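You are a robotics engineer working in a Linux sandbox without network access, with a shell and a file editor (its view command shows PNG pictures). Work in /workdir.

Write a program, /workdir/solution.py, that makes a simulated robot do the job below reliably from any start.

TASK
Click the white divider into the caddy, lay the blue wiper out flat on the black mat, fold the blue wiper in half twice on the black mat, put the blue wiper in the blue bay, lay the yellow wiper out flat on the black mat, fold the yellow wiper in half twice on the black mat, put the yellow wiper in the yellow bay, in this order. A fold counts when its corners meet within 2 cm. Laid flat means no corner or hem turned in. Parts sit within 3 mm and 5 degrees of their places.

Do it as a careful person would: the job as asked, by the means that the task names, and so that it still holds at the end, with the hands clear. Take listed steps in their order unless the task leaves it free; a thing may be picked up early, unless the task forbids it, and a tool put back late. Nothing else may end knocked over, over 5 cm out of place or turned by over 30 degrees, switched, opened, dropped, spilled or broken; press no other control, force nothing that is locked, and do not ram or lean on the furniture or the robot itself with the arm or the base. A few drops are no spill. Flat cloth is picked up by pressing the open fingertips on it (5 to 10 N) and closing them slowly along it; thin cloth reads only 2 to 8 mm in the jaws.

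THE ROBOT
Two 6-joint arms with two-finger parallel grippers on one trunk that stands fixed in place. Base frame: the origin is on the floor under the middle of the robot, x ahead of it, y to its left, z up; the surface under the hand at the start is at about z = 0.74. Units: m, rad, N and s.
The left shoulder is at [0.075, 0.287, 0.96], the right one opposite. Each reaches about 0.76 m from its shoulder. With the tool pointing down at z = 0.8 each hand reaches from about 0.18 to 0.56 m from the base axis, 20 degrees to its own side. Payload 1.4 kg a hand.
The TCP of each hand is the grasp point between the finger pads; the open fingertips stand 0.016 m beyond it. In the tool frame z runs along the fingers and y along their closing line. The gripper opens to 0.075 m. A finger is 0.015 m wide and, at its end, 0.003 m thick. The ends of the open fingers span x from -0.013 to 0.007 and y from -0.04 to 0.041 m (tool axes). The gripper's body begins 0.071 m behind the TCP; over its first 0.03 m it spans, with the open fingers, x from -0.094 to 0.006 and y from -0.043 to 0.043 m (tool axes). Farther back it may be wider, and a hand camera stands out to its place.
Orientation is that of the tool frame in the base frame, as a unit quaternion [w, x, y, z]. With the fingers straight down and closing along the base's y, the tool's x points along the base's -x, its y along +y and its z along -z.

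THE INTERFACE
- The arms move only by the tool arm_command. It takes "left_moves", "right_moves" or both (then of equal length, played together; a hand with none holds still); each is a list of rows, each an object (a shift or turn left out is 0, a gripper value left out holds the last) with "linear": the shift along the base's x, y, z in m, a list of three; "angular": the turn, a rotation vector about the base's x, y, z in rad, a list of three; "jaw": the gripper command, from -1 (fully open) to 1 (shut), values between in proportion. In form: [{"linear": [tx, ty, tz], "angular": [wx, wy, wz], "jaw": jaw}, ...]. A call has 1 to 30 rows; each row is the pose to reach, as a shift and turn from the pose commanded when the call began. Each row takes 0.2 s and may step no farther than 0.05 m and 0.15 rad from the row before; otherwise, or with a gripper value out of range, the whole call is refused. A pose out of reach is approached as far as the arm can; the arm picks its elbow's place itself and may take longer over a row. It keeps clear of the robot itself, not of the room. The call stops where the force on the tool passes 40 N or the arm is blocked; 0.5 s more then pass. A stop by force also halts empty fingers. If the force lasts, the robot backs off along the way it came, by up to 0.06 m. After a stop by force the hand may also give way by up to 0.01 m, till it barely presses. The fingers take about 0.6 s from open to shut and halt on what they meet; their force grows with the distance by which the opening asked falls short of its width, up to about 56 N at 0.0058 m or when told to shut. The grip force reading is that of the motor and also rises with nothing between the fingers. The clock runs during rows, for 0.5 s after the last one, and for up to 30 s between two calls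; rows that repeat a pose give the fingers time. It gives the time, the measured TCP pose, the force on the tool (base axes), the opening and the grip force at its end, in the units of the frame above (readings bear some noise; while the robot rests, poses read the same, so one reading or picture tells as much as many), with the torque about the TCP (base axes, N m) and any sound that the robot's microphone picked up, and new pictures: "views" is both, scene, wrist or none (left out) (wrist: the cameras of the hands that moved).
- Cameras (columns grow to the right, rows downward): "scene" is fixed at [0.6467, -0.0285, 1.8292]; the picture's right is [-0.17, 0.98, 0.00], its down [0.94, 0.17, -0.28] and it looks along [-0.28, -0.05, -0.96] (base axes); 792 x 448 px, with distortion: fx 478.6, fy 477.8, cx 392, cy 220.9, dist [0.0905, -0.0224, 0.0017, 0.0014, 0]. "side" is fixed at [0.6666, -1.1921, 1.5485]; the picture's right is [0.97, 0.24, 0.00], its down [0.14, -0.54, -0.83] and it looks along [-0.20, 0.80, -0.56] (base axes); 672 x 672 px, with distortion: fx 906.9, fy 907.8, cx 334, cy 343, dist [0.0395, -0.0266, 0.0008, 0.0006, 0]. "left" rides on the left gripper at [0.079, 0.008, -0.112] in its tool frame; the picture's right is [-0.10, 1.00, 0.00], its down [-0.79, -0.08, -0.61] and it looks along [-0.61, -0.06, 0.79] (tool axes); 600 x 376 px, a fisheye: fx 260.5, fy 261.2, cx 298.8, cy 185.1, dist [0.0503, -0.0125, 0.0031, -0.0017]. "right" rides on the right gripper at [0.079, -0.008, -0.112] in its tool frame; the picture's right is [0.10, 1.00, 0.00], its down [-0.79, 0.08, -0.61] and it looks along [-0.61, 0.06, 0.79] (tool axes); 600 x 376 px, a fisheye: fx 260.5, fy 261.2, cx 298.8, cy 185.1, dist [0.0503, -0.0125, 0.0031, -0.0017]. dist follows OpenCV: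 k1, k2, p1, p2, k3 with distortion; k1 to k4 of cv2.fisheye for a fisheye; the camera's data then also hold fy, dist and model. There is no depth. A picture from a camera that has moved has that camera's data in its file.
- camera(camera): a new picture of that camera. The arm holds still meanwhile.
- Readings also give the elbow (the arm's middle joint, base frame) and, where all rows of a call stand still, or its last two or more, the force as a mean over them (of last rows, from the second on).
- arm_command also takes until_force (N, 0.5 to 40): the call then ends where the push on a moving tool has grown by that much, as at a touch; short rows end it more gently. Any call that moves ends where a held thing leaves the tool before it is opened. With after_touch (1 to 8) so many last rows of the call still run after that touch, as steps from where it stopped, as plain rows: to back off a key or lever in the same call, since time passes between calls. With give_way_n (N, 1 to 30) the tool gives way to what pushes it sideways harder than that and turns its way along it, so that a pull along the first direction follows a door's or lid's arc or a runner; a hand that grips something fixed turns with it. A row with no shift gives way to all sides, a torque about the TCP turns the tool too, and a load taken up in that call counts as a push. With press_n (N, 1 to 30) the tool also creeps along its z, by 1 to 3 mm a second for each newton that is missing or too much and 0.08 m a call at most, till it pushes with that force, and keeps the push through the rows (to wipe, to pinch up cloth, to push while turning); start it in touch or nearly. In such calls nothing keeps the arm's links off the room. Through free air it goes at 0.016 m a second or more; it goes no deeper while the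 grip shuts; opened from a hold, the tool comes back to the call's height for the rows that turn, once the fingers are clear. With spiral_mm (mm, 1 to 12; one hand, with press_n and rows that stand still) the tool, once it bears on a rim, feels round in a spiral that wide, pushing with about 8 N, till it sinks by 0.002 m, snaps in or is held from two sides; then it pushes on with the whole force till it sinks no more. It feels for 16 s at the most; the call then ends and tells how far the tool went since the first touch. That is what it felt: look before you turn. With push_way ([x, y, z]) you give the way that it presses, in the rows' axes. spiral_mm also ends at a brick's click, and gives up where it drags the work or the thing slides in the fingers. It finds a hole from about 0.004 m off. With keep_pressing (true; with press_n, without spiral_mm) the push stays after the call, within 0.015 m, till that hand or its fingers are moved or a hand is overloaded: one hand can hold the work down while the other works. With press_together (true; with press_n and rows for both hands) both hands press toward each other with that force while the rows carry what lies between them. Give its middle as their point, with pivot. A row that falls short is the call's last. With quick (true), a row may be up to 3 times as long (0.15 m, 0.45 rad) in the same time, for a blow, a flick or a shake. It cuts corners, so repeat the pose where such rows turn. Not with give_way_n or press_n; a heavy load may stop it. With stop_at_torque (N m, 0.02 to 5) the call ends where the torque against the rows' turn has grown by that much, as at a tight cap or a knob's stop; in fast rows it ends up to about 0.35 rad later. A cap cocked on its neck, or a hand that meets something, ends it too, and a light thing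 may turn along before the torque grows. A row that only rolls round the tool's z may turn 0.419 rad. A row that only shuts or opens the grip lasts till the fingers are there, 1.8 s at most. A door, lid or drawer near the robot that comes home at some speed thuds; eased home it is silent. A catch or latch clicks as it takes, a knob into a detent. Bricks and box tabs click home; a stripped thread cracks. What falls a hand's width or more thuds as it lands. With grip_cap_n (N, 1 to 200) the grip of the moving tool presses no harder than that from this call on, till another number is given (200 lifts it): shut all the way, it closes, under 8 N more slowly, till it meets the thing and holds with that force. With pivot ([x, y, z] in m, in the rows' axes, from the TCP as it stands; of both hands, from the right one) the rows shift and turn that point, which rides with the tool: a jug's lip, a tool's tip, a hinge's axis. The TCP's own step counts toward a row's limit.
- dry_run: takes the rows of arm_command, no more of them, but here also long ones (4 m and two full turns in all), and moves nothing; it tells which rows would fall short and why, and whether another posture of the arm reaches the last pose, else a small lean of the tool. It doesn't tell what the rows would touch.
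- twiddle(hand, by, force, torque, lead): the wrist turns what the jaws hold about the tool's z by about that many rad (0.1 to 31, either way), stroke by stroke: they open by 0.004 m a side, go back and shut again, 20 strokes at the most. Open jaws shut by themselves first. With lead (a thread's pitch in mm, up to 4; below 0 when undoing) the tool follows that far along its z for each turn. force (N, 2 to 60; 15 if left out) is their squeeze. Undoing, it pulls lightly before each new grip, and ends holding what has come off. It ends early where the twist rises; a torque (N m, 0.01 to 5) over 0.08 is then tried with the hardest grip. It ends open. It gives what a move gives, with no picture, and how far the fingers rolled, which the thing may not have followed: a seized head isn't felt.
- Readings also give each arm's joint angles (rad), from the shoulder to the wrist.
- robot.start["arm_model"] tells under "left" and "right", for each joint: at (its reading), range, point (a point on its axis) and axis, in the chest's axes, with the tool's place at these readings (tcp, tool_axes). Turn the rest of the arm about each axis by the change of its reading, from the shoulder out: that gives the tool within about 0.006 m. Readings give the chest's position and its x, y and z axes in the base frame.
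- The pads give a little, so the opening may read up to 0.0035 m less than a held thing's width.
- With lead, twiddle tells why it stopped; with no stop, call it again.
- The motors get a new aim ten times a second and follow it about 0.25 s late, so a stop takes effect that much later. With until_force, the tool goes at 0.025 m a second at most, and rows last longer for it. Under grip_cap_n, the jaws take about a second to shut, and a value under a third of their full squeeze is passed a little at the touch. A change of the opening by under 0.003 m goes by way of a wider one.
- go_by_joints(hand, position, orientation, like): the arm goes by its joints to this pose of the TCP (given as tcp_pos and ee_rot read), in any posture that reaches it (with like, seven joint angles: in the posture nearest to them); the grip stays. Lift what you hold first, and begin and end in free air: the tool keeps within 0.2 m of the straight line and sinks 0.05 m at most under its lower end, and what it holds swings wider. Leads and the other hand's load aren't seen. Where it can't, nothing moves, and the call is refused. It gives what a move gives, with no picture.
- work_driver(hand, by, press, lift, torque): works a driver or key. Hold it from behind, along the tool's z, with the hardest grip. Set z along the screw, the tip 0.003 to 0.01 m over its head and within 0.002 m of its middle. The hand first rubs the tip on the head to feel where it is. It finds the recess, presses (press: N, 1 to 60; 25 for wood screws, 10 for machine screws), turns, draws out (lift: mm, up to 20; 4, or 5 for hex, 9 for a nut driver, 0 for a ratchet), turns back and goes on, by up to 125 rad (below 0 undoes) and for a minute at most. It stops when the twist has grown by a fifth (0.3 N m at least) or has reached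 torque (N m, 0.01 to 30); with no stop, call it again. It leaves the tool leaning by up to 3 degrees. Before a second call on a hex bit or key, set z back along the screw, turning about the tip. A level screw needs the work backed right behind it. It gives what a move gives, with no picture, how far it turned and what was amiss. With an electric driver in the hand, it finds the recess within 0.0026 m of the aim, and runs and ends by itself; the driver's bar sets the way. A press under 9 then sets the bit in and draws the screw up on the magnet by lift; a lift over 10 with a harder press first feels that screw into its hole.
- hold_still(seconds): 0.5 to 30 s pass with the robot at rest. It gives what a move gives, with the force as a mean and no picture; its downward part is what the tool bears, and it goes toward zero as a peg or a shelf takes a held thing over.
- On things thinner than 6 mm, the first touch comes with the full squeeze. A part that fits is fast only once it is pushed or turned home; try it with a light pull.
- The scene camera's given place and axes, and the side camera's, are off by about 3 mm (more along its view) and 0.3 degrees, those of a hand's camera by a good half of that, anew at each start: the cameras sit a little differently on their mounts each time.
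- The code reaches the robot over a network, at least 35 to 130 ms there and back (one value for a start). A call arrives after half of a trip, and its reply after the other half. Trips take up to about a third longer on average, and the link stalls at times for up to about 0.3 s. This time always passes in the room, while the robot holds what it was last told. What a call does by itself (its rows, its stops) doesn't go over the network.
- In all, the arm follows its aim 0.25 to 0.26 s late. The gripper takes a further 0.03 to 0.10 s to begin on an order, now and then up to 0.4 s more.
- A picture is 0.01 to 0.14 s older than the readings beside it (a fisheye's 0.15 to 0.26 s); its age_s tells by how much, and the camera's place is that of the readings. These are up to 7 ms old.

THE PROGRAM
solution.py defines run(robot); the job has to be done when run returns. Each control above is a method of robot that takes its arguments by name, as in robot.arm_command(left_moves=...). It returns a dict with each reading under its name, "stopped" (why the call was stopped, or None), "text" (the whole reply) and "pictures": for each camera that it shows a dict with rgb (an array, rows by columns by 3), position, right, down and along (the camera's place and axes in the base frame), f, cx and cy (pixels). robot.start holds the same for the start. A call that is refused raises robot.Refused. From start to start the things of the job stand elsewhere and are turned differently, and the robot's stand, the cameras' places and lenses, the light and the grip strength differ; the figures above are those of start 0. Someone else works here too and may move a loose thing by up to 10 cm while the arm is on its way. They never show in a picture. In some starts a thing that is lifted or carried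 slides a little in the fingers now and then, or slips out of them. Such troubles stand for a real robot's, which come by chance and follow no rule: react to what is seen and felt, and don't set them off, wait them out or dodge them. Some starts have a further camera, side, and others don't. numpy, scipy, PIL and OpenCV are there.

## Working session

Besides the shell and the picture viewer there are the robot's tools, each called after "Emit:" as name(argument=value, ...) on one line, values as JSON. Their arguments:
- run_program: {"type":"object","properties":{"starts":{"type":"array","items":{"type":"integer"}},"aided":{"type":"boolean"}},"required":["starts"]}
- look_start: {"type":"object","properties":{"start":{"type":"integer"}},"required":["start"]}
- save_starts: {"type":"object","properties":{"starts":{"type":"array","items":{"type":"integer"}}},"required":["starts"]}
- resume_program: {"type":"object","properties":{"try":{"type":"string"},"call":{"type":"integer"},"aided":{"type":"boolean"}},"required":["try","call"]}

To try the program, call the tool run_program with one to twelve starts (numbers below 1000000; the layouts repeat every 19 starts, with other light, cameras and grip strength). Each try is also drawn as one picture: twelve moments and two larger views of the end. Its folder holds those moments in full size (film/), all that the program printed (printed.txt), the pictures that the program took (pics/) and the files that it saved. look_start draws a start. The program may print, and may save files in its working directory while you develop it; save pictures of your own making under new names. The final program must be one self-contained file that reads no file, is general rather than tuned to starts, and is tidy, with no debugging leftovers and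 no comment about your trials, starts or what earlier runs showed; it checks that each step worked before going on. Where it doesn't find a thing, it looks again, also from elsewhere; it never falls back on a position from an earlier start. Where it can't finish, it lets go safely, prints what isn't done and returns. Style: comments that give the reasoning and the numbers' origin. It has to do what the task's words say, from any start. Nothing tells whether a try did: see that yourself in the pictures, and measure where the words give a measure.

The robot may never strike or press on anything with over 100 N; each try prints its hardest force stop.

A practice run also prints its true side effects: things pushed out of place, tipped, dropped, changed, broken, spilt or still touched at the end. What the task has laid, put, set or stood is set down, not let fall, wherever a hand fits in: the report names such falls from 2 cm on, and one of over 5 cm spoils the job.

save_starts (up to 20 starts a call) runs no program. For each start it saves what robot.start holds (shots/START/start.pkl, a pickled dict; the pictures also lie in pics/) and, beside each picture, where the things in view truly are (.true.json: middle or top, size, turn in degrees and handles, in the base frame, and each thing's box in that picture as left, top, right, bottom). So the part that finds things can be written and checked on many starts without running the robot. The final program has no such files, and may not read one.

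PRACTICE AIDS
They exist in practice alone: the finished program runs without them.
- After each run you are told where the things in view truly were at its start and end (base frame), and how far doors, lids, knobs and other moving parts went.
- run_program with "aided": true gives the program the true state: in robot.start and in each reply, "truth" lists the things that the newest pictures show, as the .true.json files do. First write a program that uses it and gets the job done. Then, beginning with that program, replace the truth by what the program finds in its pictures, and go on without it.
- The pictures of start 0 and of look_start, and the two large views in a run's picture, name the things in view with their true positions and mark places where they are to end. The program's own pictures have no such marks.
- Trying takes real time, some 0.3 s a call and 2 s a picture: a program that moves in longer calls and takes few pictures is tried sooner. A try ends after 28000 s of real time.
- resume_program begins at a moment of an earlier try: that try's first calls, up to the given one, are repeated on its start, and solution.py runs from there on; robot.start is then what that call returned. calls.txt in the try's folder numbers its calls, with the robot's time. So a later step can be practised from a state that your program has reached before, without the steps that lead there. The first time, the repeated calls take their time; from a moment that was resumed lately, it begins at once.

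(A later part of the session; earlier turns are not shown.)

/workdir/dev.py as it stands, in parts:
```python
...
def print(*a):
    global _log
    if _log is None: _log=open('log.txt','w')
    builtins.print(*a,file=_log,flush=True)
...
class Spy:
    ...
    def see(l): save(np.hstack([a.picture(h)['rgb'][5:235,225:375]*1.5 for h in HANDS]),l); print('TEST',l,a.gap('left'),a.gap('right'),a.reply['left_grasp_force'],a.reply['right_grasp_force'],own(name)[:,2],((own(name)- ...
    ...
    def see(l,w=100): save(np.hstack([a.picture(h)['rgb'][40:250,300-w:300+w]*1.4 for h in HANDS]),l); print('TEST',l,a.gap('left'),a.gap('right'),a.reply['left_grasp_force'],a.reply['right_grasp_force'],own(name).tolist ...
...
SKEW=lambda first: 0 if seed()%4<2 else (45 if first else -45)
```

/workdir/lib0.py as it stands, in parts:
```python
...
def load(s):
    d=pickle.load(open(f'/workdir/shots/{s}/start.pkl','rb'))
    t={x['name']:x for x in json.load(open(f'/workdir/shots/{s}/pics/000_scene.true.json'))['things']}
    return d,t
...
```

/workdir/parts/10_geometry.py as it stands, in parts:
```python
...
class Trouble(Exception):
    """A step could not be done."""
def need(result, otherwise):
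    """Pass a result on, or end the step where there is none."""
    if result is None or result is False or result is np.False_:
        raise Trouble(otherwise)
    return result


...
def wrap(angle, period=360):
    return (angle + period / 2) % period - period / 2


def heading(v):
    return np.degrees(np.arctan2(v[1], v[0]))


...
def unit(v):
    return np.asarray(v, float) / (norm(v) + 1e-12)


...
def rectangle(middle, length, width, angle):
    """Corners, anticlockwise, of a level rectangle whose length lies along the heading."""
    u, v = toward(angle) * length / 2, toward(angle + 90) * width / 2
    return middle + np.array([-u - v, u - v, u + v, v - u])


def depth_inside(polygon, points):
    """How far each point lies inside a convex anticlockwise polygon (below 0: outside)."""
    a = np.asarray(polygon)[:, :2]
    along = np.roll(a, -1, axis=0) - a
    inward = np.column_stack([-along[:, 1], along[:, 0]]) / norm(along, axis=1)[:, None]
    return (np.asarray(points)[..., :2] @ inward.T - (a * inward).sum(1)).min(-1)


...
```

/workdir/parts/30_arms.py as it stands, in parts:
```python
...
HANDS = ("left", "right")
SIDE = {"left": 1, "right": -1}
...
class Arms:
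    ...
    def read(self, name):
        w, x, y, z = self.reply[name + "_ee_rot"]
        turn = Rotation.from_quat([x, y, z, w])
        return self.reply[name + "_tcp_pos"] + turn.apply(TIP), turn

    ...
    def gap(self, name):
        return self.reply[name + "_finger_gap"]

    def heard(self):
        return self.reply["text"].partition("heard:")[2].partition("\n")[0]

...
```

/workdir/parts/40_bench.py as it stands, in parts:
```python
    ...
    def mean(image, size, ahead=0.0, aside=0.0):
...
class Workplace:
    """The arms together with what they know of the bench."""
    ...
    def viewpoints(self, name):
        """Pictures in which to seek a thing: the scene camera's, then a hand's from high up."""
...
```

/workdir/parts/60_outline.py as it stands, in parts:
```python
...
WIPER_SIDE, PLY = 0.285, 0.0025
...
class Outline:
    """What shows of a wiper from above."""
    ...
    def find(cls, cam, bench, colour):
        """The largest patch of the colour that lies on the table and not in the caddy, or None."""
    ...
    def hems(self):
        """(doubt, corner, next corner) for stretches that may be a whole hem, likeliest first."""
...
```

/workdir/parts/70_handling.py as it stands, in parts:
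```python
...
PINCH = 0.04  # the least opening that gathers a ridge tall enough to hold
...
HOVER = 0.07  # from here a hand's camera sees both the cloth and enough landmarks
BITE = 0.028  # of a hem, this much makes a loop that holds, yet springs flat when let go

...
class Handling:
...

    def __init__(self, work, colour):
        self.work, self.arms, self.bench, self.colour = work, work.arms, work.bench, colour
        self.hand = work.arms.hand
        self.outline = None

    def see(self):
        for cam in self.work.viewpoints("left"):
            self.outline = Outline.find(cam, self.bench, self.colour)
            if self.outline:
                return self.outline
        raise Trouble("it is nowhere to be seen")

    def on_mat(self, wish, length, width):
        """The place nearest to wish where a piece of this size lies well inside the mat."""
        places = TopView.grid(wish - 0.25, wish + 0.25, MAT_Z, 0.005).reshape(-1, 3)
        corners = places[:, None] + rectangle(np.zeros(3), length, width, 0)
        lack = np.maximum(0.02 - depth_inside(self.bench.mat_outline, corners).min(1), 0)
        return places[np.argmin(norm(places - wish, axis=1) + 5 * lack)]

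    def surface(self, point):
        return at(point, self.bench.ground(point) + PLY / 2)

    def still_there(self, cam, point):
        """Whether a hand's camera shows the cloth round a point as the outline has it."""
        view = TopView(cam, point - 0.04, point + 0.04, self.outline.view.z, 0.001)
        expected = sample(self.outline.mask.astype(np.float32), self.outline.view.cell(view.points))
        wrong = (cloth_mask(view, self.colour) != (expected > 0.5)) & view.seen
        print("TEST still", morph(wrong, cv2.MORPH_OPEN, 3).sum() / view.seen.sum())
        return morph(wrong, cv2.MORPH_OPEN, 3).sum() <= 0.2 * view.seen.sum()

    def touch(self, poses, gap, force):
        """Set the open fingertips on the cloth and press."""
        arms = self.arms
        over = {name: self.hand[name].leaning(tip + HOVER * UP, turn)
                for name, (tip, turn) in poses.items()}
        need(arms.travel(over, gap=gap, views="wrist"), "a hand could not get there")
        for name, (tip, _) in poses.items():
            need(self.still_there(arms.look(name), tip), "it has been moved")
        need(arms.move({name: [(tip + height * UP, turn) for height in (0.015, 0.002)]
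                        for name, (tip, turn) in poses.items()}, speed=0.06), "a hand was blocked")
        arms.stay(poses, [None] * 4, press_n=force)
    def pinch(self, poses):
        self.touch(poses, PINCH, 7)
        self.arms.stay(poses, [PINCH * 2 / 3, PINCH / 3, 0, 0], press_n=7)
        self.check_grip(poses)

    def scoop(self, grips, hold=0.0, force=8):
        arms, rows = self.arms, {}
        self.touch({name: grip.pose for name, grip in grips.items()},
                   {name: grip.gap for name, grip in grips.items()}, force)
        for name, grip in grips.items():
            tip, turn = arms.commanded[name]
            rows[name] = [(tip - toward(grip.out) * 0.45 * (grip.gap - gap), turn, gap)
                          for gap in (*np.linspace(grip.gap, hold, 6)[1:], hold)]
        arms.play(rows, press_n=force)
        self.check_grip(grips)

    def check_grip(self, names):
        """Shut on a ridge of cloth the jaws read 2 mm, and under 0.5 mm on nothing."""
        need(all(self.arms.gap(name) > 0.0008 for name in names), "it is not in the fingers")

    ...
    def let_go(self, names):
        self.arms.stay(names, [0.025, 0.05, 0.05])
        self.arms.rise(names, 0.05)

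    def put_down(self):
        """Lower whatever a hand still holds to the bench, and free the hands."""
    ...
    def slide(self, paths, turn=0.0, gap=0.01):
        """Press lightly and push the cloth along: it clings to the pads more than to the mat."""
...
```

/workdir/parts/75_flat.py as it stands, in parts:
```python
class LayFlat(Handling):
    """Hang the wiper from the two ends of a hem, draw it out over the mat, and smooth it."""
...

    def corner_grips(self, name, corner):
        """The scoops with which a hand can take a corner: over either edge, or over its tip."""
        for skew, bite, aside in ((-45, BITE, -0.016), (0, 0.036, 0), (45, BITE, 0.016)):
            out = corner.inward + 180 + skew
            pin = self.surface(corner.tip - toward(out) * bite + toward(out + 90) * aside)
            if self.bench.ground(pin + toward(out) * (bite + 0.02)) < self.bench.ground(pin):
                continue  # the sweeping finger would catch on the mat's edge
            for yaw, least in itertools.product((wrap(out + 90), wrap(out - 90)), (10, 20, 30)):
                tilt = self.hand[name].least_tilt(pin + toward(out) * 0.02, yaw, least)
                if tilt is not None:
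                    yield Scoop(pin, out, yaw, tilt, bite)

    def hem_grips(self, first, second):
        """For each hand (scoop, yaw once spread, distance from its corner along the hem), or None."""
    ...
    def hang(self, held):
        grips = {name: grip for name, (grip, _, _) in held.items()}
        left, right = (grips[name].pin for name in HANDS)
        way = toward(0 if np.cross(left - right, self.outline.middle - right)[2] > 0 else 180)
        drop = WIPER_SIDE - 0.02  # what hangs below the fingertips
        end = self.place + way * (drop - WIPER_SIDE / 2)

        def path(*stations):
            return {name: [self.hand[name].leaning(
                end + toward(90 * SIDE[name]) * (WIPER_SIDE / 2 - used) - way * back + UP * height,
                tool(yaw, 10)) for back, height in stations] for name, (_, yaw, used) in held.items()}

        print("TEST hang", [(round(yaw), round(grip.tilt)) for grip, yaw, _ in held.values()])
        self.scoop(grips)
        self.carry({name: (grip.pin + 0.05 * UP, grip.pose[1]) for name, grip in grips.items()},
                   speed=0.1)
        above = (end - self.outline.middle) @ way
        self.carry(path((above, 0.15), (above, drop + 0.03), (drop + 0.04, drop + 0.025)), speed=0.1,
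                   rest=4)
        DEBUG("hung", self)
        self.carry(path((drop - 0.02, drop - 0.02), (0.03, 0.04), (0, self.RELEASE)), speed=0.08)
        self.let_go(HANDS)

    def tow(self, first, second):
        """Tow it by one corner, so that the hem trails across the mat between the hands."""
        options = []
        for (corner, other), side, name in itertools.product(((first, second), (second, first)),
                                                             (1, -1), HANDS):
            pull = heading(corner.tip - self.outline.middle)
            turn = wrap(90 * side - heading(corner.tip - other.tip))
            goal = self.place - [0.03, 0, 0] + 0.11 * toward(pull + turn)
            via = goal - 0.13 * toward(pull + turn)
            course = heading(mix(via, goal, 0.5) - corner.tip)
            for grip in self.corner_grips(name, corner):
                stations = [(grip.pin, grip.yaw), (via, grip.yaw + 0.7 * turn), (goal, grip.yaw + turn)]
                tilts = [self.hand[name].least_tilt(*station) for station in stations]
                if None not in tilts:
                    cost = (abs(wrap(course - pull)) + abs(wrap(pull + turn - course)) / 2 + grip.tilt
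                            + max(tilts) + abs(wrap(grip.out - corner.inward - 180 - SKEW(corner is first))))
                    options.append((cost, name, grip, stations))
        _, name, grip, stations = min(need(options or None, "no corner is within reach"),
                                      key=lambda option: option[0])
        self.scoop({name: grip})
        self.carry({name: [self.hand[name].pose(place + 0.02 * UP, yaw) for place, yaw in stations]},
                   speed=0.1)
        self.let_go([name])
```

```bash
cd /workdir/parts && cat 50_divider.py; cat ../sn.py; python3 - <<'E'
import json,glob
f=sorted(glob.glob('/workdir/shots/2/pics/*scene*.true.json'))[0]
print(json.dumps(json.load(open(f)))[:2500])
E
```

```text
# ----------------------------------------------------------------------------------------------
# The divider: a 3 mm plate on two feet, with a grip bar on the middle of its upper edge.
# ----------------------------------------------------------------------------------------------

PLATE_HEIGHT, BAR_HEIGHT, FOOT_OFFSET = 0.054, 0.062, 0.055


def whiteness(rgb):
    """Higher on the divider, even in the hand's shadow, than on the table or the mat."""
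    red, green, blue = np.moveaxis(np.log(rgb + 15), -1, 0)
    return green + 2 * np.minimum(red - green, 0.05) - 2 * np.maximum(np.abs(red - blue) - 0.3, 0)


def find_bar(cam, bench, ruled_out=()):
    """The top of the standing divider's 80 by 14 mm bar and its heading, or None."""
    def streak(view):
        white = whiteness(view.rgb)
        free = morph(view.seen, cv2.MORPH_ERODE, round(0.012 / view.pitch))
        free &= ~morph(coloured(view.rgb), cv2.MORPH_DILATE, round(0.006 / view.pitch))
        free &= depth_inside(bench.table, view.points) > 0.04
        free &= depth_inside(bench.caddy_outline(), view.points) < 0  # its lettering would match
        for place in ruled_out:
            free &= norm(view.points - place, axis=-1) > 0.04

        def score(mean):
            sides = [mean(white, (0.018, 0.003), ahead, 0.004 * side)
                     - mean(white, (0.018, 0.005), ahead, 0.012 * side)
                     for ahead in (-0.029, -0.01, 0.01, 0.029) for side in (1, -1)]
            ends = [sum(mean(white, (0.01, 0.003), 0.033 * end, 0.004 * side)
                        - mean(white, (0.008, 0.003), 0.044 * end, 0.005 * side)
                        for side in (1, -1)) / 2 for end in (1, -1)]
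            return free * np.maximum(sides + 2 * ends, 0).prod(0) ** (1 / 12)
        return score

    view = TopView(cam, BENCH_LOW, BENCH_HIGH, TABLE_Z + BAR_HEIGHT - 0.001, 0.003)
    top, angle, _ = seek(view, streak(view), range(-90, 90, 9))
    view = TopView(cam, top - 0.07, top + 0.07, top[2], 0.001)
    top, angle, contrast = seek(view, streak(view), angle + np.arange(-7, 7.1))
    print("TEST bar", top, angle, contrast)
    return (top, angle) if contrast > 0.2 else None


def find_plate(cam, middle, angle, reach=0.012, least=0.27):
    """The middle of the divider's lower edge and its heading, from a guess at both, or None.

    The rear foot lies straight under the hand's camera, out of the hand's shadow. It tells the
    place along the plate; the plate's upper edge above it tells the place across, and the turn.
    """
    foot = middle - toward(angle) * FOOT_OFFSET
    low, high = (TopView(cam, foot - reach - 0.025, foot + reach + 0.025, foot[2] + z, 0.0004)
                 for z in (0.002, PLATE_HEIGHT))
    white, light = whiteness(low.rgb), np.log(high.rgb[..., 0] + 15)

    def score(mean):
        lugs = [mean(white, (0.004, 0.005), 0.0055 * end, 0.009 * side)
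                - mean(white, (0.004, 0.005), 0.0105 * end, 0.009 * side)
                for end in (1, -1) for side in (1, -1)]
        ridge = [mean(light, (0.016, 0.003), ahead) - mean(light, (0.016, 0.002), ahead, aside)
                 for ahead in (-0.008, 0.008) for aside in (-0.003, 0.003)]
        near = norm((low.points - foot)[..., :2], axis=-1) < reach
        return near * np.maximum(lugs + ridge, 0).prod(0) ** (1 / 8)

    foot, angle, contrast = seek(low, score, angle + np.arange(-6, 6.1, 1))
    print("TEST plate", (at(foot + toward(angle) * FOOT_OFFSET, middle[2]) - middle) * 1e3, angle, contrast)
    return (at(foot + toward(angle) * FOOT_OFFSET, middle[2]), angle) if contrast > least else None


class DividerStep:
    """The right hand stands the divider between the ribs in the middle of the caddy's sides."""

    GRIP_DEPTH = 0.028  # the pads still cover the 16 mm bar after it has slid by a centimetre
    CARRY_HEIGHT = 0.056  # 20 mm over the caddy's rim
    GAP = 0.036

    def __init__(self, work):
        self.work, self.arms, self.bench = work, work.arms, work.bench
        self.hand = work.arms.hand["right"]
        self.ruled_out = []
        self.in_hand = self.level = None

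    def run(self):
        for _ in range(6):
            try:
                self.pick_up(*self.locate())
                self.seat()
                self.let_go()
                return self.check()
            except Trouble as trouble:
                print(f"Divider: {trouble}; starting over.")
                self.put_aside()
        raise Trouble("the divider is not clicked in")

    def locate(self):
        """The middle of the divider's foot and its heading, as seen from close above."""
        self.bench.find_caddy(self.work.overview())
        for cam in self.work.viewpoints("right"):
            found = find_bar(cam, self.bench, self.ruled_out)
            if found:
                break
        top, angle = need(found, "it is nowhere to be seen standing")
        bearing = self.hand.bearing(top)
        found = at(top, self.bench.ground(top)), bearing + wrap(angle - bearing, 180)
        self.ruled_out = self.ruled_out[-1:] + [top]
        for height in (0.05, 0.012):
            over = self.hand.pose(found[0] + (BAR_HEIGHT + height) * UP, found[1])
            need(self.arms.travel({"right": over}, gap=self.GAP, views="wrist"), "out of reach")
            found = need(find_plate(self.arms.look("right"), *found, 0.018), "it is not there")
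        self.ruled_out = []
        return found

    def pick_up(self, foot, angle):
        arms, grip = self.arms, foot + (BAR_HEIGHT - self.GRIP_DEPTH) * UP
        turn = self.hand.pose(grip + self.CARRY_HEIGHT * UP, angle)[1]
        need(arms.move({"right": (grip, turn)}, speed=0.05, rest=1), "the hand was blocked")
        arms.stay(["right"], [0.025, 0.016, 0, 0, 0], views="wrist")
        need(0.01 < arms.gap("right") < 0.017, "the fingers missed its bar")
        cam = arms.look("right")
        foot, angle = find_plate(cam, foot, angle) or (foot, angle)
        tip, turn = cam["hand"]
        self.in_hand = turn.inv().apply(foot - tip)
        self.level = tool(0, yaw_and_tilt(turn)[1])
        arms.move({"right": (tip + self.CARRY_HEIGHT * UP, turn)}, speed=0.08, views="wrist")
        self.see_held(arms.look("right"))

    def held_foot(self, pose=None):
        tip, turn = pose or self.arms.where("right")
        return tip + turn.apply(self.in_hand)

    def pose_for(self, foot, angle):
        turn = Rotation.from_euler("z", angle, degrees=True) * self.level
        return foot - turn.apply(self.in_hand), turn

    def see_held(self, cam):
        """Where the held divider's foot is. Askew by 5 degrees, it would show 4 mm aside."""
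        need(self.arms.gap("right") > 0.01, "it slipped out")
        held, angle = self.held_foot(cam["hand"]), yaw_and_tilt(cam["hand"][1])[0]
        foot, _ = need(find_plate(cam, held, angle, least=0.15), "it has slid in the fingers")
        slid = (foot - held) @ toward(angle)  # the pads leave it no play across
        need(abs(slid) < 0.005, "it has slid in the fingers")
        return held + slid * toward(angle)

    def seat(self):
        """Line it up by the caddy's own edges, feel for both slots, and press it home."""
        arms, bench = self.arms, self.bench
        goal = at(bench.caddy, CADDY_RIM_Z + 0.014)
        angle = max((wrap(bench.caddy_angle + s) for s in (90, -90)),
                    key=lambda a: self.hand.posture(*self.pose_for(goal, a))[0] - a / 1000)
        high = self.pose_for(at(goal, TABLE_Z + self.CARRY_HEIGHT), angle)
        for _ in range(3):
            need(arms.move({"right": high}, speed=0.1, views="wrist"), "the way was blocked")
            for looks_left in range(5, -1, -1):
                cam = arms.look("right", bench.caddy_landmarks)
                need(cam["located"], "the caddy is not where it was")
                miss = goal - self.see_held(cam)
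                if norm(miss[:2]) < 0.001 or not looks_left:
                    break
                tip, turn = arms.commanded["right"]
                arms.glide({"right": (tip + miss, high[1] * cam["hand"][1].inv() * turn)},
                           views="wrist")
            if self.press_home():
                return
        raise Trouble("it does not go into the slots")

    def press_home(self):
        arms, heard = self.arms, ""
        for rows, options in ((7, dict(press_n=4)), (10, dict(press_n=15, spiral_mm=5))):
            arms.stay(["right"], [None] * rows, **options)
            heard += arms.heard()
        if self.held_foot()[2] > CADDY_FLOOR_Z + 0.012 and not heard:
            return False  # still on the rim, where a harder push would only skew it
        arms.stay(["right"], [None] * 8, press_n=20)
        print("TEST depth", self.held_foot()[2] - CADDY_FLOOR_Z, heard, arms.heard())
        return "snap" in heard + arms.heard() or self.held_foot()[2] < CADDY_FLOOR_Z + 0.001

    def let_go(self):
        """Take the push off first, or the hand would drop as its fingers open."""
        tip, turn = self.arms.commanded["right"]
        self.arms.play({"right": [(tip + 0.003 * UP, turn, gap)
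                                  for gap in (None, None, 0.02, 0.04, 0.04)]})
        self.arms.rise(["right"], 0.045, speed=0.08, views="wrist")
        self.in_hand = None

    def check(self):
        cam = self.arms.look("right", self.bench.caddy_landmarks)
        angle = yaw_and_tilt(self.arms.where("right")[1])[0]
        foot, angle = need(find_plate(cam, self.bench.caddy, angle), "it is not in its slots")
        need(norm(foot - self.bench.caddy) < 0.005
             and abs(wrap(angle - self.bench.caddy_angle - 90, 180)) < 5, "it sits askew")

    def put_aside(self):
        """Stand a divider that is still in the hand on the mat, where nothing is in its way."""
        arms = self.arms
        if self.in_hand is not None and arms.gap("right") > 0.01:
            spot = at(mix(self.bench.mat, self.hand.base, 0.2), MAT_Z)
            arms.rise(["right"], TABLE_Z + 0.08 - self.held_foot()[2], speed=0.08, rest=1)
            arms.move({"right": [self.pose_for(spot + z * UP, 0) for z in (0.08, 0.025)]},
                      speed=0.08)
            arms.stay(["right"], [None] * 15, press_n=5)  # this also rights it in the fingers
        if arms.gap("right") < 0.02:
            self.let_go()


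import sys,glob,os,re
from lib0 import *
# sn.py ncols height patterns : flow layout of snapshots
n=int(sys.argv[1]); H=int(sys.argv[2]); rows=[[]]; w=0
for p in sys.argv[3:]:
    last=None
    for f in sorted(glob.glob(p),key=lambda f:[int(x) for x in re.findall(r'\d+',f)]):
        im=cv2.imread(f); k=H/im.shape[0]; im=cv2.resize(im,(int(im.shape[1]*k),H),interpolation=cv2.INTER_AREA if k<1 else cv2.INTER_CUBIC)
        cv2.putText(im,re.search(r'start(\d+)',f).group(1)+' '+os.path.basename(f)[:-4],(3,14),0,0.45,(60,60,255),1)
        if w+im.shape[1]>n: rows.append([]); w=0
        rows[-1].append(im); w+=im.shape[1]
rows=[np.hstack(r) for r in rows if r] or [np.zeros((8,8,3),np.uint8)]; W=max(r.shape[1] for r in rows)
cv2.imwrite('/workdir/tmp/a.png',np.vstack([np.pad(r,((0,0),(0,W-r.shape[1]),(0,0))) for r in rows]))
{"time_s": 0.0, "things": [{"name": "white divider", "centre": [0.424, -0.333, 0.771], "size": [0.179, 0.028, 0.062], "yaw": 2.0, "tilt": 0, "foot_top_z": [0.74, 0.802], "box": [272, 214, 293, 296]}, {"name": "blue wiper", "centre": [0.321, 0.248, 0.762], "corners": [[0.283, 0.349, 0.742], [0.245, 0.248, 0.751], [0.399, 0.139, 0.754], [0.431, 0.24, 0.76]], "top_z": 0.807, "own_corners": [[0.276, 0.338, 0.741], [0.282, 0.236, 0.741], [0.331, 0.142, 0.741], [0.39, 0.315, 0.743]], "lies_open": 0.3, "box": [488, 200, 583, 279]}, {"name": "black mat", "top": [0.47, -0.09, 0.743], "size": [0.4, 0.43], "yaw": -90.0}, {"name": "blue bay", "top": [0.356, -0.46, 0.744], "size": [0.178, 0.18], "yaw": -90.0}, {"name": "yellow wiper", "centre": [0.576, 0.195, 0.758], "corners": [[0.623, 0.266, 0.741], [0.458, 0.233, 0.741], [0.512, 0.098, 0.744], [0.621, 0.081, 0.744]], "top_z": 0.801, "own_corners": [[0.566, 0.26, 0.741], [0.625, 0.181, 0.741], [0.621, 0.081, 0.744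], [0.458, 0.233, 0.741]], "lies_open": 0.33, "box": [460, 292, 552, 385]}, {"name": "yellow bay", "top": [0.544, -0.46, 0.744], "size": [0.178, 0.18], "yaw": -90.0}, {"name": "wiper caddy", "centre": [0.45, -0.46, 0.758], "size": [0.186, 0.376, 0.036], "yaw": -90.0, "tilt": 0, "foot_top_z": [0.74, 0.776], "box": [155, 180, 279, 355]}]}
```

```bash
cd /workdir && cat runs/0[3-6]*/log.txt | grep -oE "gap [0-9.-]+ g[0-9]+" | awk '{g=int($2*2+0.5)/2; if(g<9){f=substr($3,2)+0; k=g; n[k]++; s[k]=s[k]" "f}} END{for(k in n) print k": "s[k]}' | sort -n | python3 -c "
import sys,collections
for l in sys.stdin:
    k,v=l.split(':'); c=collections.Counter(map(int,v.split())); print(k,' '.join('%dx%d'%(f,n) for f,n in sorted(c.items())))" | cut -c1-200; head -5 runs/064_start19/calls.txt | cut -c1-200; ls runs/064_start19; tail -12 runs/064_start26/log.txt | cut -c1-220
```

```text
0 1x1 27x2 29x1 30x1 40x1 41x2 42x3 43x3 44x2
0.5 0x2 31x1 32x1 37x3 56x3
1 0x1 53x1 54x1 55x3
1.5 14x2 16x3 33x1 34x6 35x1 36x4 38x2 51x5 52x3 53x5 55x3 56x2 58x10
2 0x2 1x1 2x9 3x2 4x3 9x1 10x2 14x1 18x1 19x2 21x1 22x4 23x1 24x2 41x1 46x1 47x6 50x1 51x13 52x4 53x9 54x6 55x42 56x58 57x17 58x51
2.5 1x2 2x6 4x1 5x1 6x3 7x5 8x5 9x2 10x4 11x7 12x2 13x2 14x2 17x5 18x4 19x1 22x1 23x4 24x2 25x2 26x1 33x2 40x1 51x3 52x2 53x2 54x2 55x15 56x10 57x8 58x7
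3 2x1 5x3 6x9 7x3 8x4 10x5 11x1 12x1 15x2 17x1 18x1 19x4 21x1 22x1 23x1 24x1 25x2 26x1 51x3 55x1 57x1
3.5 0x4 2x1 4x1 8x2 9x6 10x7 11x2 12x4 16x1 18x1 19x1 20x2 21x2 22x1 55x6
4 2x2 3x1 5x1 6x1 7x2 8x2 9x1 11x2 12x4 13x2 14x1 16x1 18x1 20x1 23x1
4.5 0x1 1x2 2x1 5x1 6x3 12x1 14x1 17x1 18x3 40x1
5 1x1 3x1 8x1 24x1 46x1
5.5 13x2 19x2 22x1
6 0x1 6x1 18x6 19x1 20x1 24x1
6.5 1x2 7x1 16x1 17x1 23x2 27x1
7 4x1 15x1 18x1 19x2 35x1 36x2
7.5 6x1 13x1 16x1 28x1 40x1
8.5 19x1 27x1
1 4.8 s arm_command
2 6.0 s camera
3 11.5 s camera
4 18.1 s arm_command
5 20.1 s arm_command
calls.txt
film
film.png
log.txt
pics
printed.txt
s001.png
s002.png
s003.png
s004.png
s005.png
solution.py
#13 hang/scoop/touch/glide t50(+2.1) | l [0.5142, 0.1176, 0.7606] F[3.9, -1.1, 3.6] gap 40.1 g0 | r [0.4558, -0.1094, 0.7603] F[-0.7, -0.8, 3.0] gap 40.2 g0
#14 hang/scoop/touch/stay t52(+1.4) | l [0.5142, 0.1176, 0.7591] F[-0.9, -0.19, 7.58] gap 40.0 g0 | r [0.4555, -0.1091, 0.7592] F[-0.34, -0.46, 7.8] gap 40.2 g0
#15 hang/scoop t54(+1.8) | l [0.505, 0.1153, 0.7587] F[1.3, -0.2, 10.0] gap 2.1 g58 | r [0.4509, -0.095, 0.7598] F[-0.1, -3.0, 12.4] gap 1.8 g58
#16 hang/carry/glide t55(+1.2) | l [0.4851, 0.1167, 0.8006] F[0.5, 0.2, -1.9] gap 2.1 g58 | r [0.4485, -0.0852, 0.7995] F[-0.3, 0.6, -1.8] gap 1.8 g58
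#17 hang/carry/glide t62(+6.6) | l [0.2596, 0.1331, 1.0383] F[0.16, -0.35, 0.53] gap 2.1 g58 | r [0.2628, -0.1362, 1.0411] F[1.2, 1.48, 1.25] gap 1.6 g58
#18 hang/carry/glide t62(+1.0) | l [0.2596, 0.1331, 1.0383] F[0.31, -0.67, 0.4] gap 2.1 g58 | r [0.2628, -0.1362, 1.0411] F[1.0, 1.45, 0.8] gap 1.6 g58
#19 hang/carry/glide t69(+6.1) | l [0.5635, 0.1293, 0.776] F[-4.4, -0.4, 0.8] gap 2.1 g58 | r [0.567, -0.1372, 0.7767] F[-6.5, 0.5, 0.5] gap 1.6 g58
#20 hang/let_go/stay t70(+1.6) | l [0.5639, 0.1326, 0.7759] F[-0.63, -0.19, 0.22] gap 49.8 g0 | r [0.5659, -0.1411, 0.7754] F[0.37, 0.48, -0.24] gap 49.6 g0
#21 hang/let_go/rise/glide t71(+1.0) | l [0.5564, 0.133, 0.8168] F[1.1, -0.4, -2.3] gap 49.8 g0 | r [0.5657, -0.1376, 0.817] F[6.9, 2.8, -0.5] gap 49.6 g0
#22 overview/park/travel/glide t78(+6.5) | l [0.1126, 0.5617, 0.9451] F[-0.11, 1.14, 0.0] gap 49.8 g0 | r [0.1095, -0.5613, 0.9507] F[-0.04, -1.42, 0.03] gap 49.6 g0
SNAP 3 0.97/0.97 d0.5
   TRUTH blue [[0.307, 0.157, 0.744], [0.304, -0.122, 0.745], [0.582, -0.142, 0.75], [0.579, 0.134, 0.744]] 0.97 0.758
```

```bash
cd /workdir && python3 - <<'E'
import re
p='parts/60_outline.py'; s=open(p).read().rstrip('\n')+'\n'
s+='''

class Quad:
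    """The four-cornered figure that a spread or folded wiper's outline makes.

    Its corners run anticlockwise: near right, far right, far left, near left.
    """

    def __init__(self, outline):
        points = outline.points
        middle, size, angle = cv2.minAreaRect(points[:, :2].astype(np.float32))
        corners = np.roll(rectangle(at(middle, points[0, 2]), *size, angle),
                          round(angle / 90), axis=0)
        for _ in range(2):
            corners = np.array([self._meeting(points, corners[i], corners[[i - 1, i - 3]])
                                for i in range(4)])
        self.corners, self.middle = corners, corners.mean(0)
        edges = np.roll(corners, -1, axis=0) - corners
        self.sides = norm(edges, axis=1)
        self.angle = np.average(wrap(heading(edges.T) - [0, 90, 180, 270]), weights=self.sides)
        apart = norm(points[:, None] - corners, axis=-1)
        self.bluntness = apart.min(0)
        self.waviness = np.abs(depth_inside(corners, points[apart.min(1) > 0.025])).max(initial=0)

    @staticmethod
    def _meeting(points, corner, neighbours):
        """Where the two edges meet, read far enough from the corner to skip a turned-in tip."""
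        normals, offsets = [], []
        for along in map(unit, neighbours - corner):
            across = np.cross(UP, along)
            s, t = (points - corner) @ along, (points - corner) @ across
            near = (s > 0.022) & (s < 0.07) & (np.abs(t) < 0.8 * s)
            slope, offset = np.polyfit(s[near], t[near], 1) if near.sum() > 9 else (0, 0)
            normals.append(across - np.clip(slope, -0.5, 0.5) * along)
            offsets.append(offset)
        return corner + np.linalg.lstsq(normals, offsets, rcond=None)[0]


'''
open(p,'w').write(s)

p='parts/70_handling.py'; s=open(p).read()
s=s.replace('''BITE = 0.028''','''HOLD = 0.0022  # this opening holds a ridge with some 10 N; the full squeeze would crease it
BITE = 0.028''')
s=s.replace('''        for cam in self.work.viewpoints("left"):
            self.outline = Outline.find(cam, self.bench, self.colour)
            if self.outline:
''','''        for cam in self.work.viewpoints("left"):
            self.outline = Outline.find(cam, self.bench, self.colour)
            self.other = Outline.find(cam, self.bench, "yellow") if self.colour == "blue" else None
            if self.outline:
''')
s=s.replace("        self.outline = None\n","        self.outline = self.other = None\n")
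s=s.replace('''        return places[np.argmin(norm(places - wish, axis=1) + 5 * lack)]''','''        if self.other:
            clear = np.abs(self.other.points[::4, :2] - places[:, None, :2]) - (length / 2, width / 2)
            lack += 0.5 * np.maximum(0.04 - clear.max(-1).min(-1), 0)
        return places[np.argmin(norm(places - wish, axis=1) + 6 * lack)]''')
s=s.replace("where a piece of this size lies well inside the mat.","for a piece this size: on the mat, clear of the other wiper.")
s=s.replace("[PINCH * 2 / 3, PINCH / 3, 0, 0]","[PINCH * 2 / 3, PINCH / 3, HOLD, HOLD]").replace("hold=0.0,","hold=HOLD,")
s=s.replace('''        """Shut on a ridge of cloth the jaws read 2 mm, and under 0.5 mm on nothing."""
        need(all(self.arms.gap(name) > 0.0008 for name in names), "it is not in the fingers")''','''        """The jaws are never told to shut fully, so only cloth between them gives a force."""
        need(all(self.arms.squeeze(name) > 1.5 for name in names), "it is not in the fingers")''')
open(p,'w').write(s)

p='parts/30_arms.py'; s=open(p).read()
s=s.replace('''    def heard(self):''','''    def squeeze(self, name):
        return self.reply[name + "_grasp_force"]

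    def heard(self):''')
open(p,'w').write(s)

p='parts/75_flat.py'; s=open(p).read()
a=s.index("    def __init__"); b=s.index("    def corner_grips")
s=s[:a]+'''    def __init__(self, work, colour):
        super().__init__(work, colour)
        self.place = None
        self.best_share = 0
        self.tried = []  # outward headings of the hems that have been hung to no avail

    def run(self):
        smoothed = 0
        for _ in range(7):
            outline = self.see()
            # Between the hands, and so far out that they can face each other clear of the trunk.
            self.place = self.on_mat(np.array([0.45, -0.03, MAT_Z]), WIPER_SIDE, WIPER_SIDE)
            quad = Quad(outline)
            spread = (outline.share > 0.88 and quad.bluntness.max() < 0.007
                      and quad.waviness < 0.015)
            print("TEST quad", round(outline.share, 3), (quad.sides * 1e3).round(), (quad.bluntness * 1e3).round(), round(quad.waviness * 1e3), round(quad.angle))
            if spread and quad.sides.min() > WIPER_SIDE - 0.008 and self.lies_on_mat(quad):
                return quad
            try:
                if spread and smoothed < 3:
                    smoothed += 1
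                    self.smooth(quad)
                else:
                    smoothed = 0
                    self.spread()
            except Trouble as trouble:
                print(f"Laying the {self.colour} wiper flat: {trouble}; trying again.")
                self.put_down()
        raise Trouble("it does not lie flat")

    def spread(self):
        """Hang it from the likeliest hem, or first tow that hem to where both hands reach it."""
        if self.outline.share > self.best_share + 0.08:
            self.best_share, self.tried = self.outline.share, []
        options = []
        for doubt, first, second in self.outline.hems()[:6]:
            held, out = self.hem_grips(first, second), heading(second.tip - first.tip) - 90
            effort = 6 if not held else sum(grip.tilt + 80 - abs(yaw)
                                            for grip, yaw, _ in held.values()) / 70
            repeats = sum(abs(wrap(out - before)) < 45 for before in self.tried)
            options.append((doubt + effort + 7 * repeats, first, second, held, out))
        _, first, second, held, out = min(need(options or None, "no hem shows"),
                                          key=lambda option: option[0])
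        turned = self.hang(held) - out if held else self.tow(first, second)
        self.tried = [before + turned for before in self.tried + [out] * bool(held)]

    def smooth(self, quad):
        """Stretch it between the two corners that lack the most of their proper distance."""
        middle, angle = (quad.middle, quad.angle) if self.lies_on_mat(quad) else (self.place, 0)
        square = rectangle(at(middle, quad.middle[2]), WIPER_SIDE, WIPER_SIDE, angle)
        pair = max(([2, 1], [2, 0], [3, 1], [3, 0]), key=lambda pair:
                   norm(np.subtract(*square[pair])) - norm(np.subtract(*quad.corners[pair])))
        beyond = 0.006 * unit(np.subtract(*square[pair]))  # the pads slip once it is taut
        print("TEST smooth", pair)
        self.slide({name: np.array([quad.corners[i], square[i] + SIDE[name] * beyond])
                    + 0.03 * unit(quad.middle - quad.corners[i]) for name, i in zip(HANDS, pair)})

'''+s[b:]
s=s.replace('''        self.let_go(HANDS)
''','''        self.let_go(HANDS)
        return heading(way)
''').replace('''        self.let_go([name])
''','''        self.let_go([name])
        return stations[-1][1] - grip.yaw
''').replace(" - SKEW(corner is first)","")
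open(p,'w').write(s)
p='parts/70_handling.py'; s=open(p).read()
s=s.replace('''    def surface(self''','''    def lies_on_mat(self, quad):
        return depth_inside(self.bench.mat_outline, quad.corners).min() > 0.002

    def surface(self''')
open(p,'w').write(s)
E
cat > solution.py <<'E'
import sys; sys.path.insert(0,'/workdir')
from dev import *
@guard
def run(robot):
    w=Workplace(robot); f=LayFlat(w,'blue'); f.run(); print('TEST FLAT')
E
python3 mock.py 3 0.45,-0.05,0.27,0.28,5; N=30 python3 mock.py 3 0.45,-0.05,0.285,0.285,-8;  N=40 python3 mock.py 1
```

```text
TEST quad 0.946 [271. 283. 270. 281.] [2. 2. 3. 2.] 2 5
TEST smooth [3, 1]
TEST quad 0.946 [271. 283. 270. 281.] [2. 2. 3. 2.] 2 5
TEST smooth [3, 1]
  File "/workdir/dev.py", line 36, in g
  File "/workdir/solution.py", line 5, in run
    w=Workplace(robot); f=LayFlat(w,'blue'); f.run(); print('TEST FLAT')
  File "/workdir/parts/75_flat.py", line 34, in run
EXC
mock done 10s
  File "/workdir/parts/75_flat.py", line 114, in hang
  File "/workdir/parts/70_handling.py", line 104, in let_go
  File "/workdir/parts/30_arms.py", line 241, in stay
  File "/workdir/parts/30_arms.py", line 187, in play
  File "/workdir/dev.py", line 18, in f
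  File "/workdir/mock.py", line 33, in arm_command
  File "/workdir/mock.py", line 23, in out
AssertionError: ENOUGH
EXC
mock done 8s
  File "/workdir/parts/70_handling.py", line 100, in carry
  File "/workdir/parts/30_arms.py", line 201, in move
  File "/workdir/parts/30_arms.py", line 222, in glide
  File "/workdir/parts/30_arms.py", line 187, in play
  File "/workdir/dev.py", line 18, in f
  File "/workdir/mock.py", line 33, in arm_command
  File "/workdir/mock.py", line 23, in out
AssertionError: ENOUGH
EXC
mock done 11s
```

```bash
cd /workdir && N=8 T=20 python3 mock.py 3 0.45,-0.05,0.285,0.285,-8 | grep TEST;  N=8 T=20 python3 mock.py 3 0.45,0.05,0.285,0.285,-38 | grep TEST; python3 - <<'E'
import json,glob
for s in range(19):
    T={t['name']:t for t in json.load(open(sorted(glob.glob('/workdir/shots/%d/pics/*scene*.true.json'%s))[0]))['things']}
    print(s,T['black mat']['top'][:2],T['blue wiper']['centre'][:2],T['blue wiper']['lies_open'],T['yellow wiper']['centre'][:2],T['yellow wiper']['lies_open'],T['white divider']['centre'][:2],T['white divider']['yaw'])
E
```

```text
TEST quad 1.022 [285. 286. 289. 289.] [2. 3. 1. 3.] 2 -8
TEST smooth [2, 1]
    w=Workplace(robot); f=LayFlat(w,'blue'); f.run(); print('TEST FLAT')
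TEST quad 1.023 [290. 291. 286. 287.] [5. 3. 5. 2.] 3 -38
TEST smooth [3, 0]
    w=Workplace(robot); f=LayFlat(w,'blue'); f.run(); print('TEST FLAT')
0 [0.47, -0.09] [0.311, 0.233] 0.31 [0.608, 0.206] 0.33 [0.473, -0.329] -3.0
1 [0.52, 0.01] [0.395, 0.321] 0.31 [0.654, 0.312] 0.36 [0.438, -0.227] 1.0
2 [0.47, -0.09] [0.321, 0.248] 0.3 [0.576, 0.195] 0.33 [0.424, -0.333] 2.0
3 [0.42, -0.14] [0.247, 0.204] 0.3 [0.544, 0.17] 0.36 [0.37, -0.37] 0.0
4 [0.47, -0.14] [0.319, 0.212] 0.29 [0.588, 0.162] 0.32 [0.428, -0.382] -3.0
5 [0.42, -0.04] [0.259, 0.297] 0.31 [0.544, 0.201] 0.33 [0.347, -0.28] 1.0
6 [0.42, 0.06] [0.258, 0.406] 0.32 [0.522, 0.423] 0.34 [0.374, -0.18] 0.0
7 [0.47, -0.04] [0.325, 0.29] 0.26 [0.635, 0.287] 0.35 [0.396, -0.275] 0.0
8 [0.47, -0.04] [0.308, 0.305] 0.28 [0.604, 0.276] 0.33 [0.345, -0.264] 7.0
9 [0.42, -0.04] [0.295, 0.271] 0.31 [0.573, 0.25] 0.35 [0.377, -0.279] -4.0
10 [0.42, -0.14] [0.279, 0.178] 0.31 [0.552, 0.156] 0.36 [0.292, -0.375] -179.0
11 [0.42, 0.01] [0.295, 0.321] 0.31 [0.557, 0.359] 0.32 [0.37, -0.22] 0.0
12 [0.47, -0.09] [0.315, 0.232] 0.3 [0.609, 0.187] 0.38 [0.416, -0.331] -1.0
13 [0.47, -0.14] [0.338, 0.187] 0.3 [0.592, 0.119] 0.33 [0.445, -0.379] -2.0
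14 [0.47, 0.01] [0.345, 0.321] 0.31 [0.646, 0.305] 0.36 [0.412, -0.226] 3.0
15 [0.47, 0.06] [0.324, 0.369] 0.28 [0.583, 0.338] 0.33 [0.467, -0.18] 1.0
16 [0.52, 0.01] [0.395, 0.321] 0.31 [0.65, 0.353] 0.36 [0.431, -0.219] 173.0
17 [0.47, -0.04] [0.337, 0.274] 0.28 [0.576, 0.238] 0.32 [0.452, -0.275] -2.0
18 [0.52, 0.01] [0.366, 0.348] 0.29 [0.626, 0.246] 0.32 [0.493, -0.229] 6.0
```

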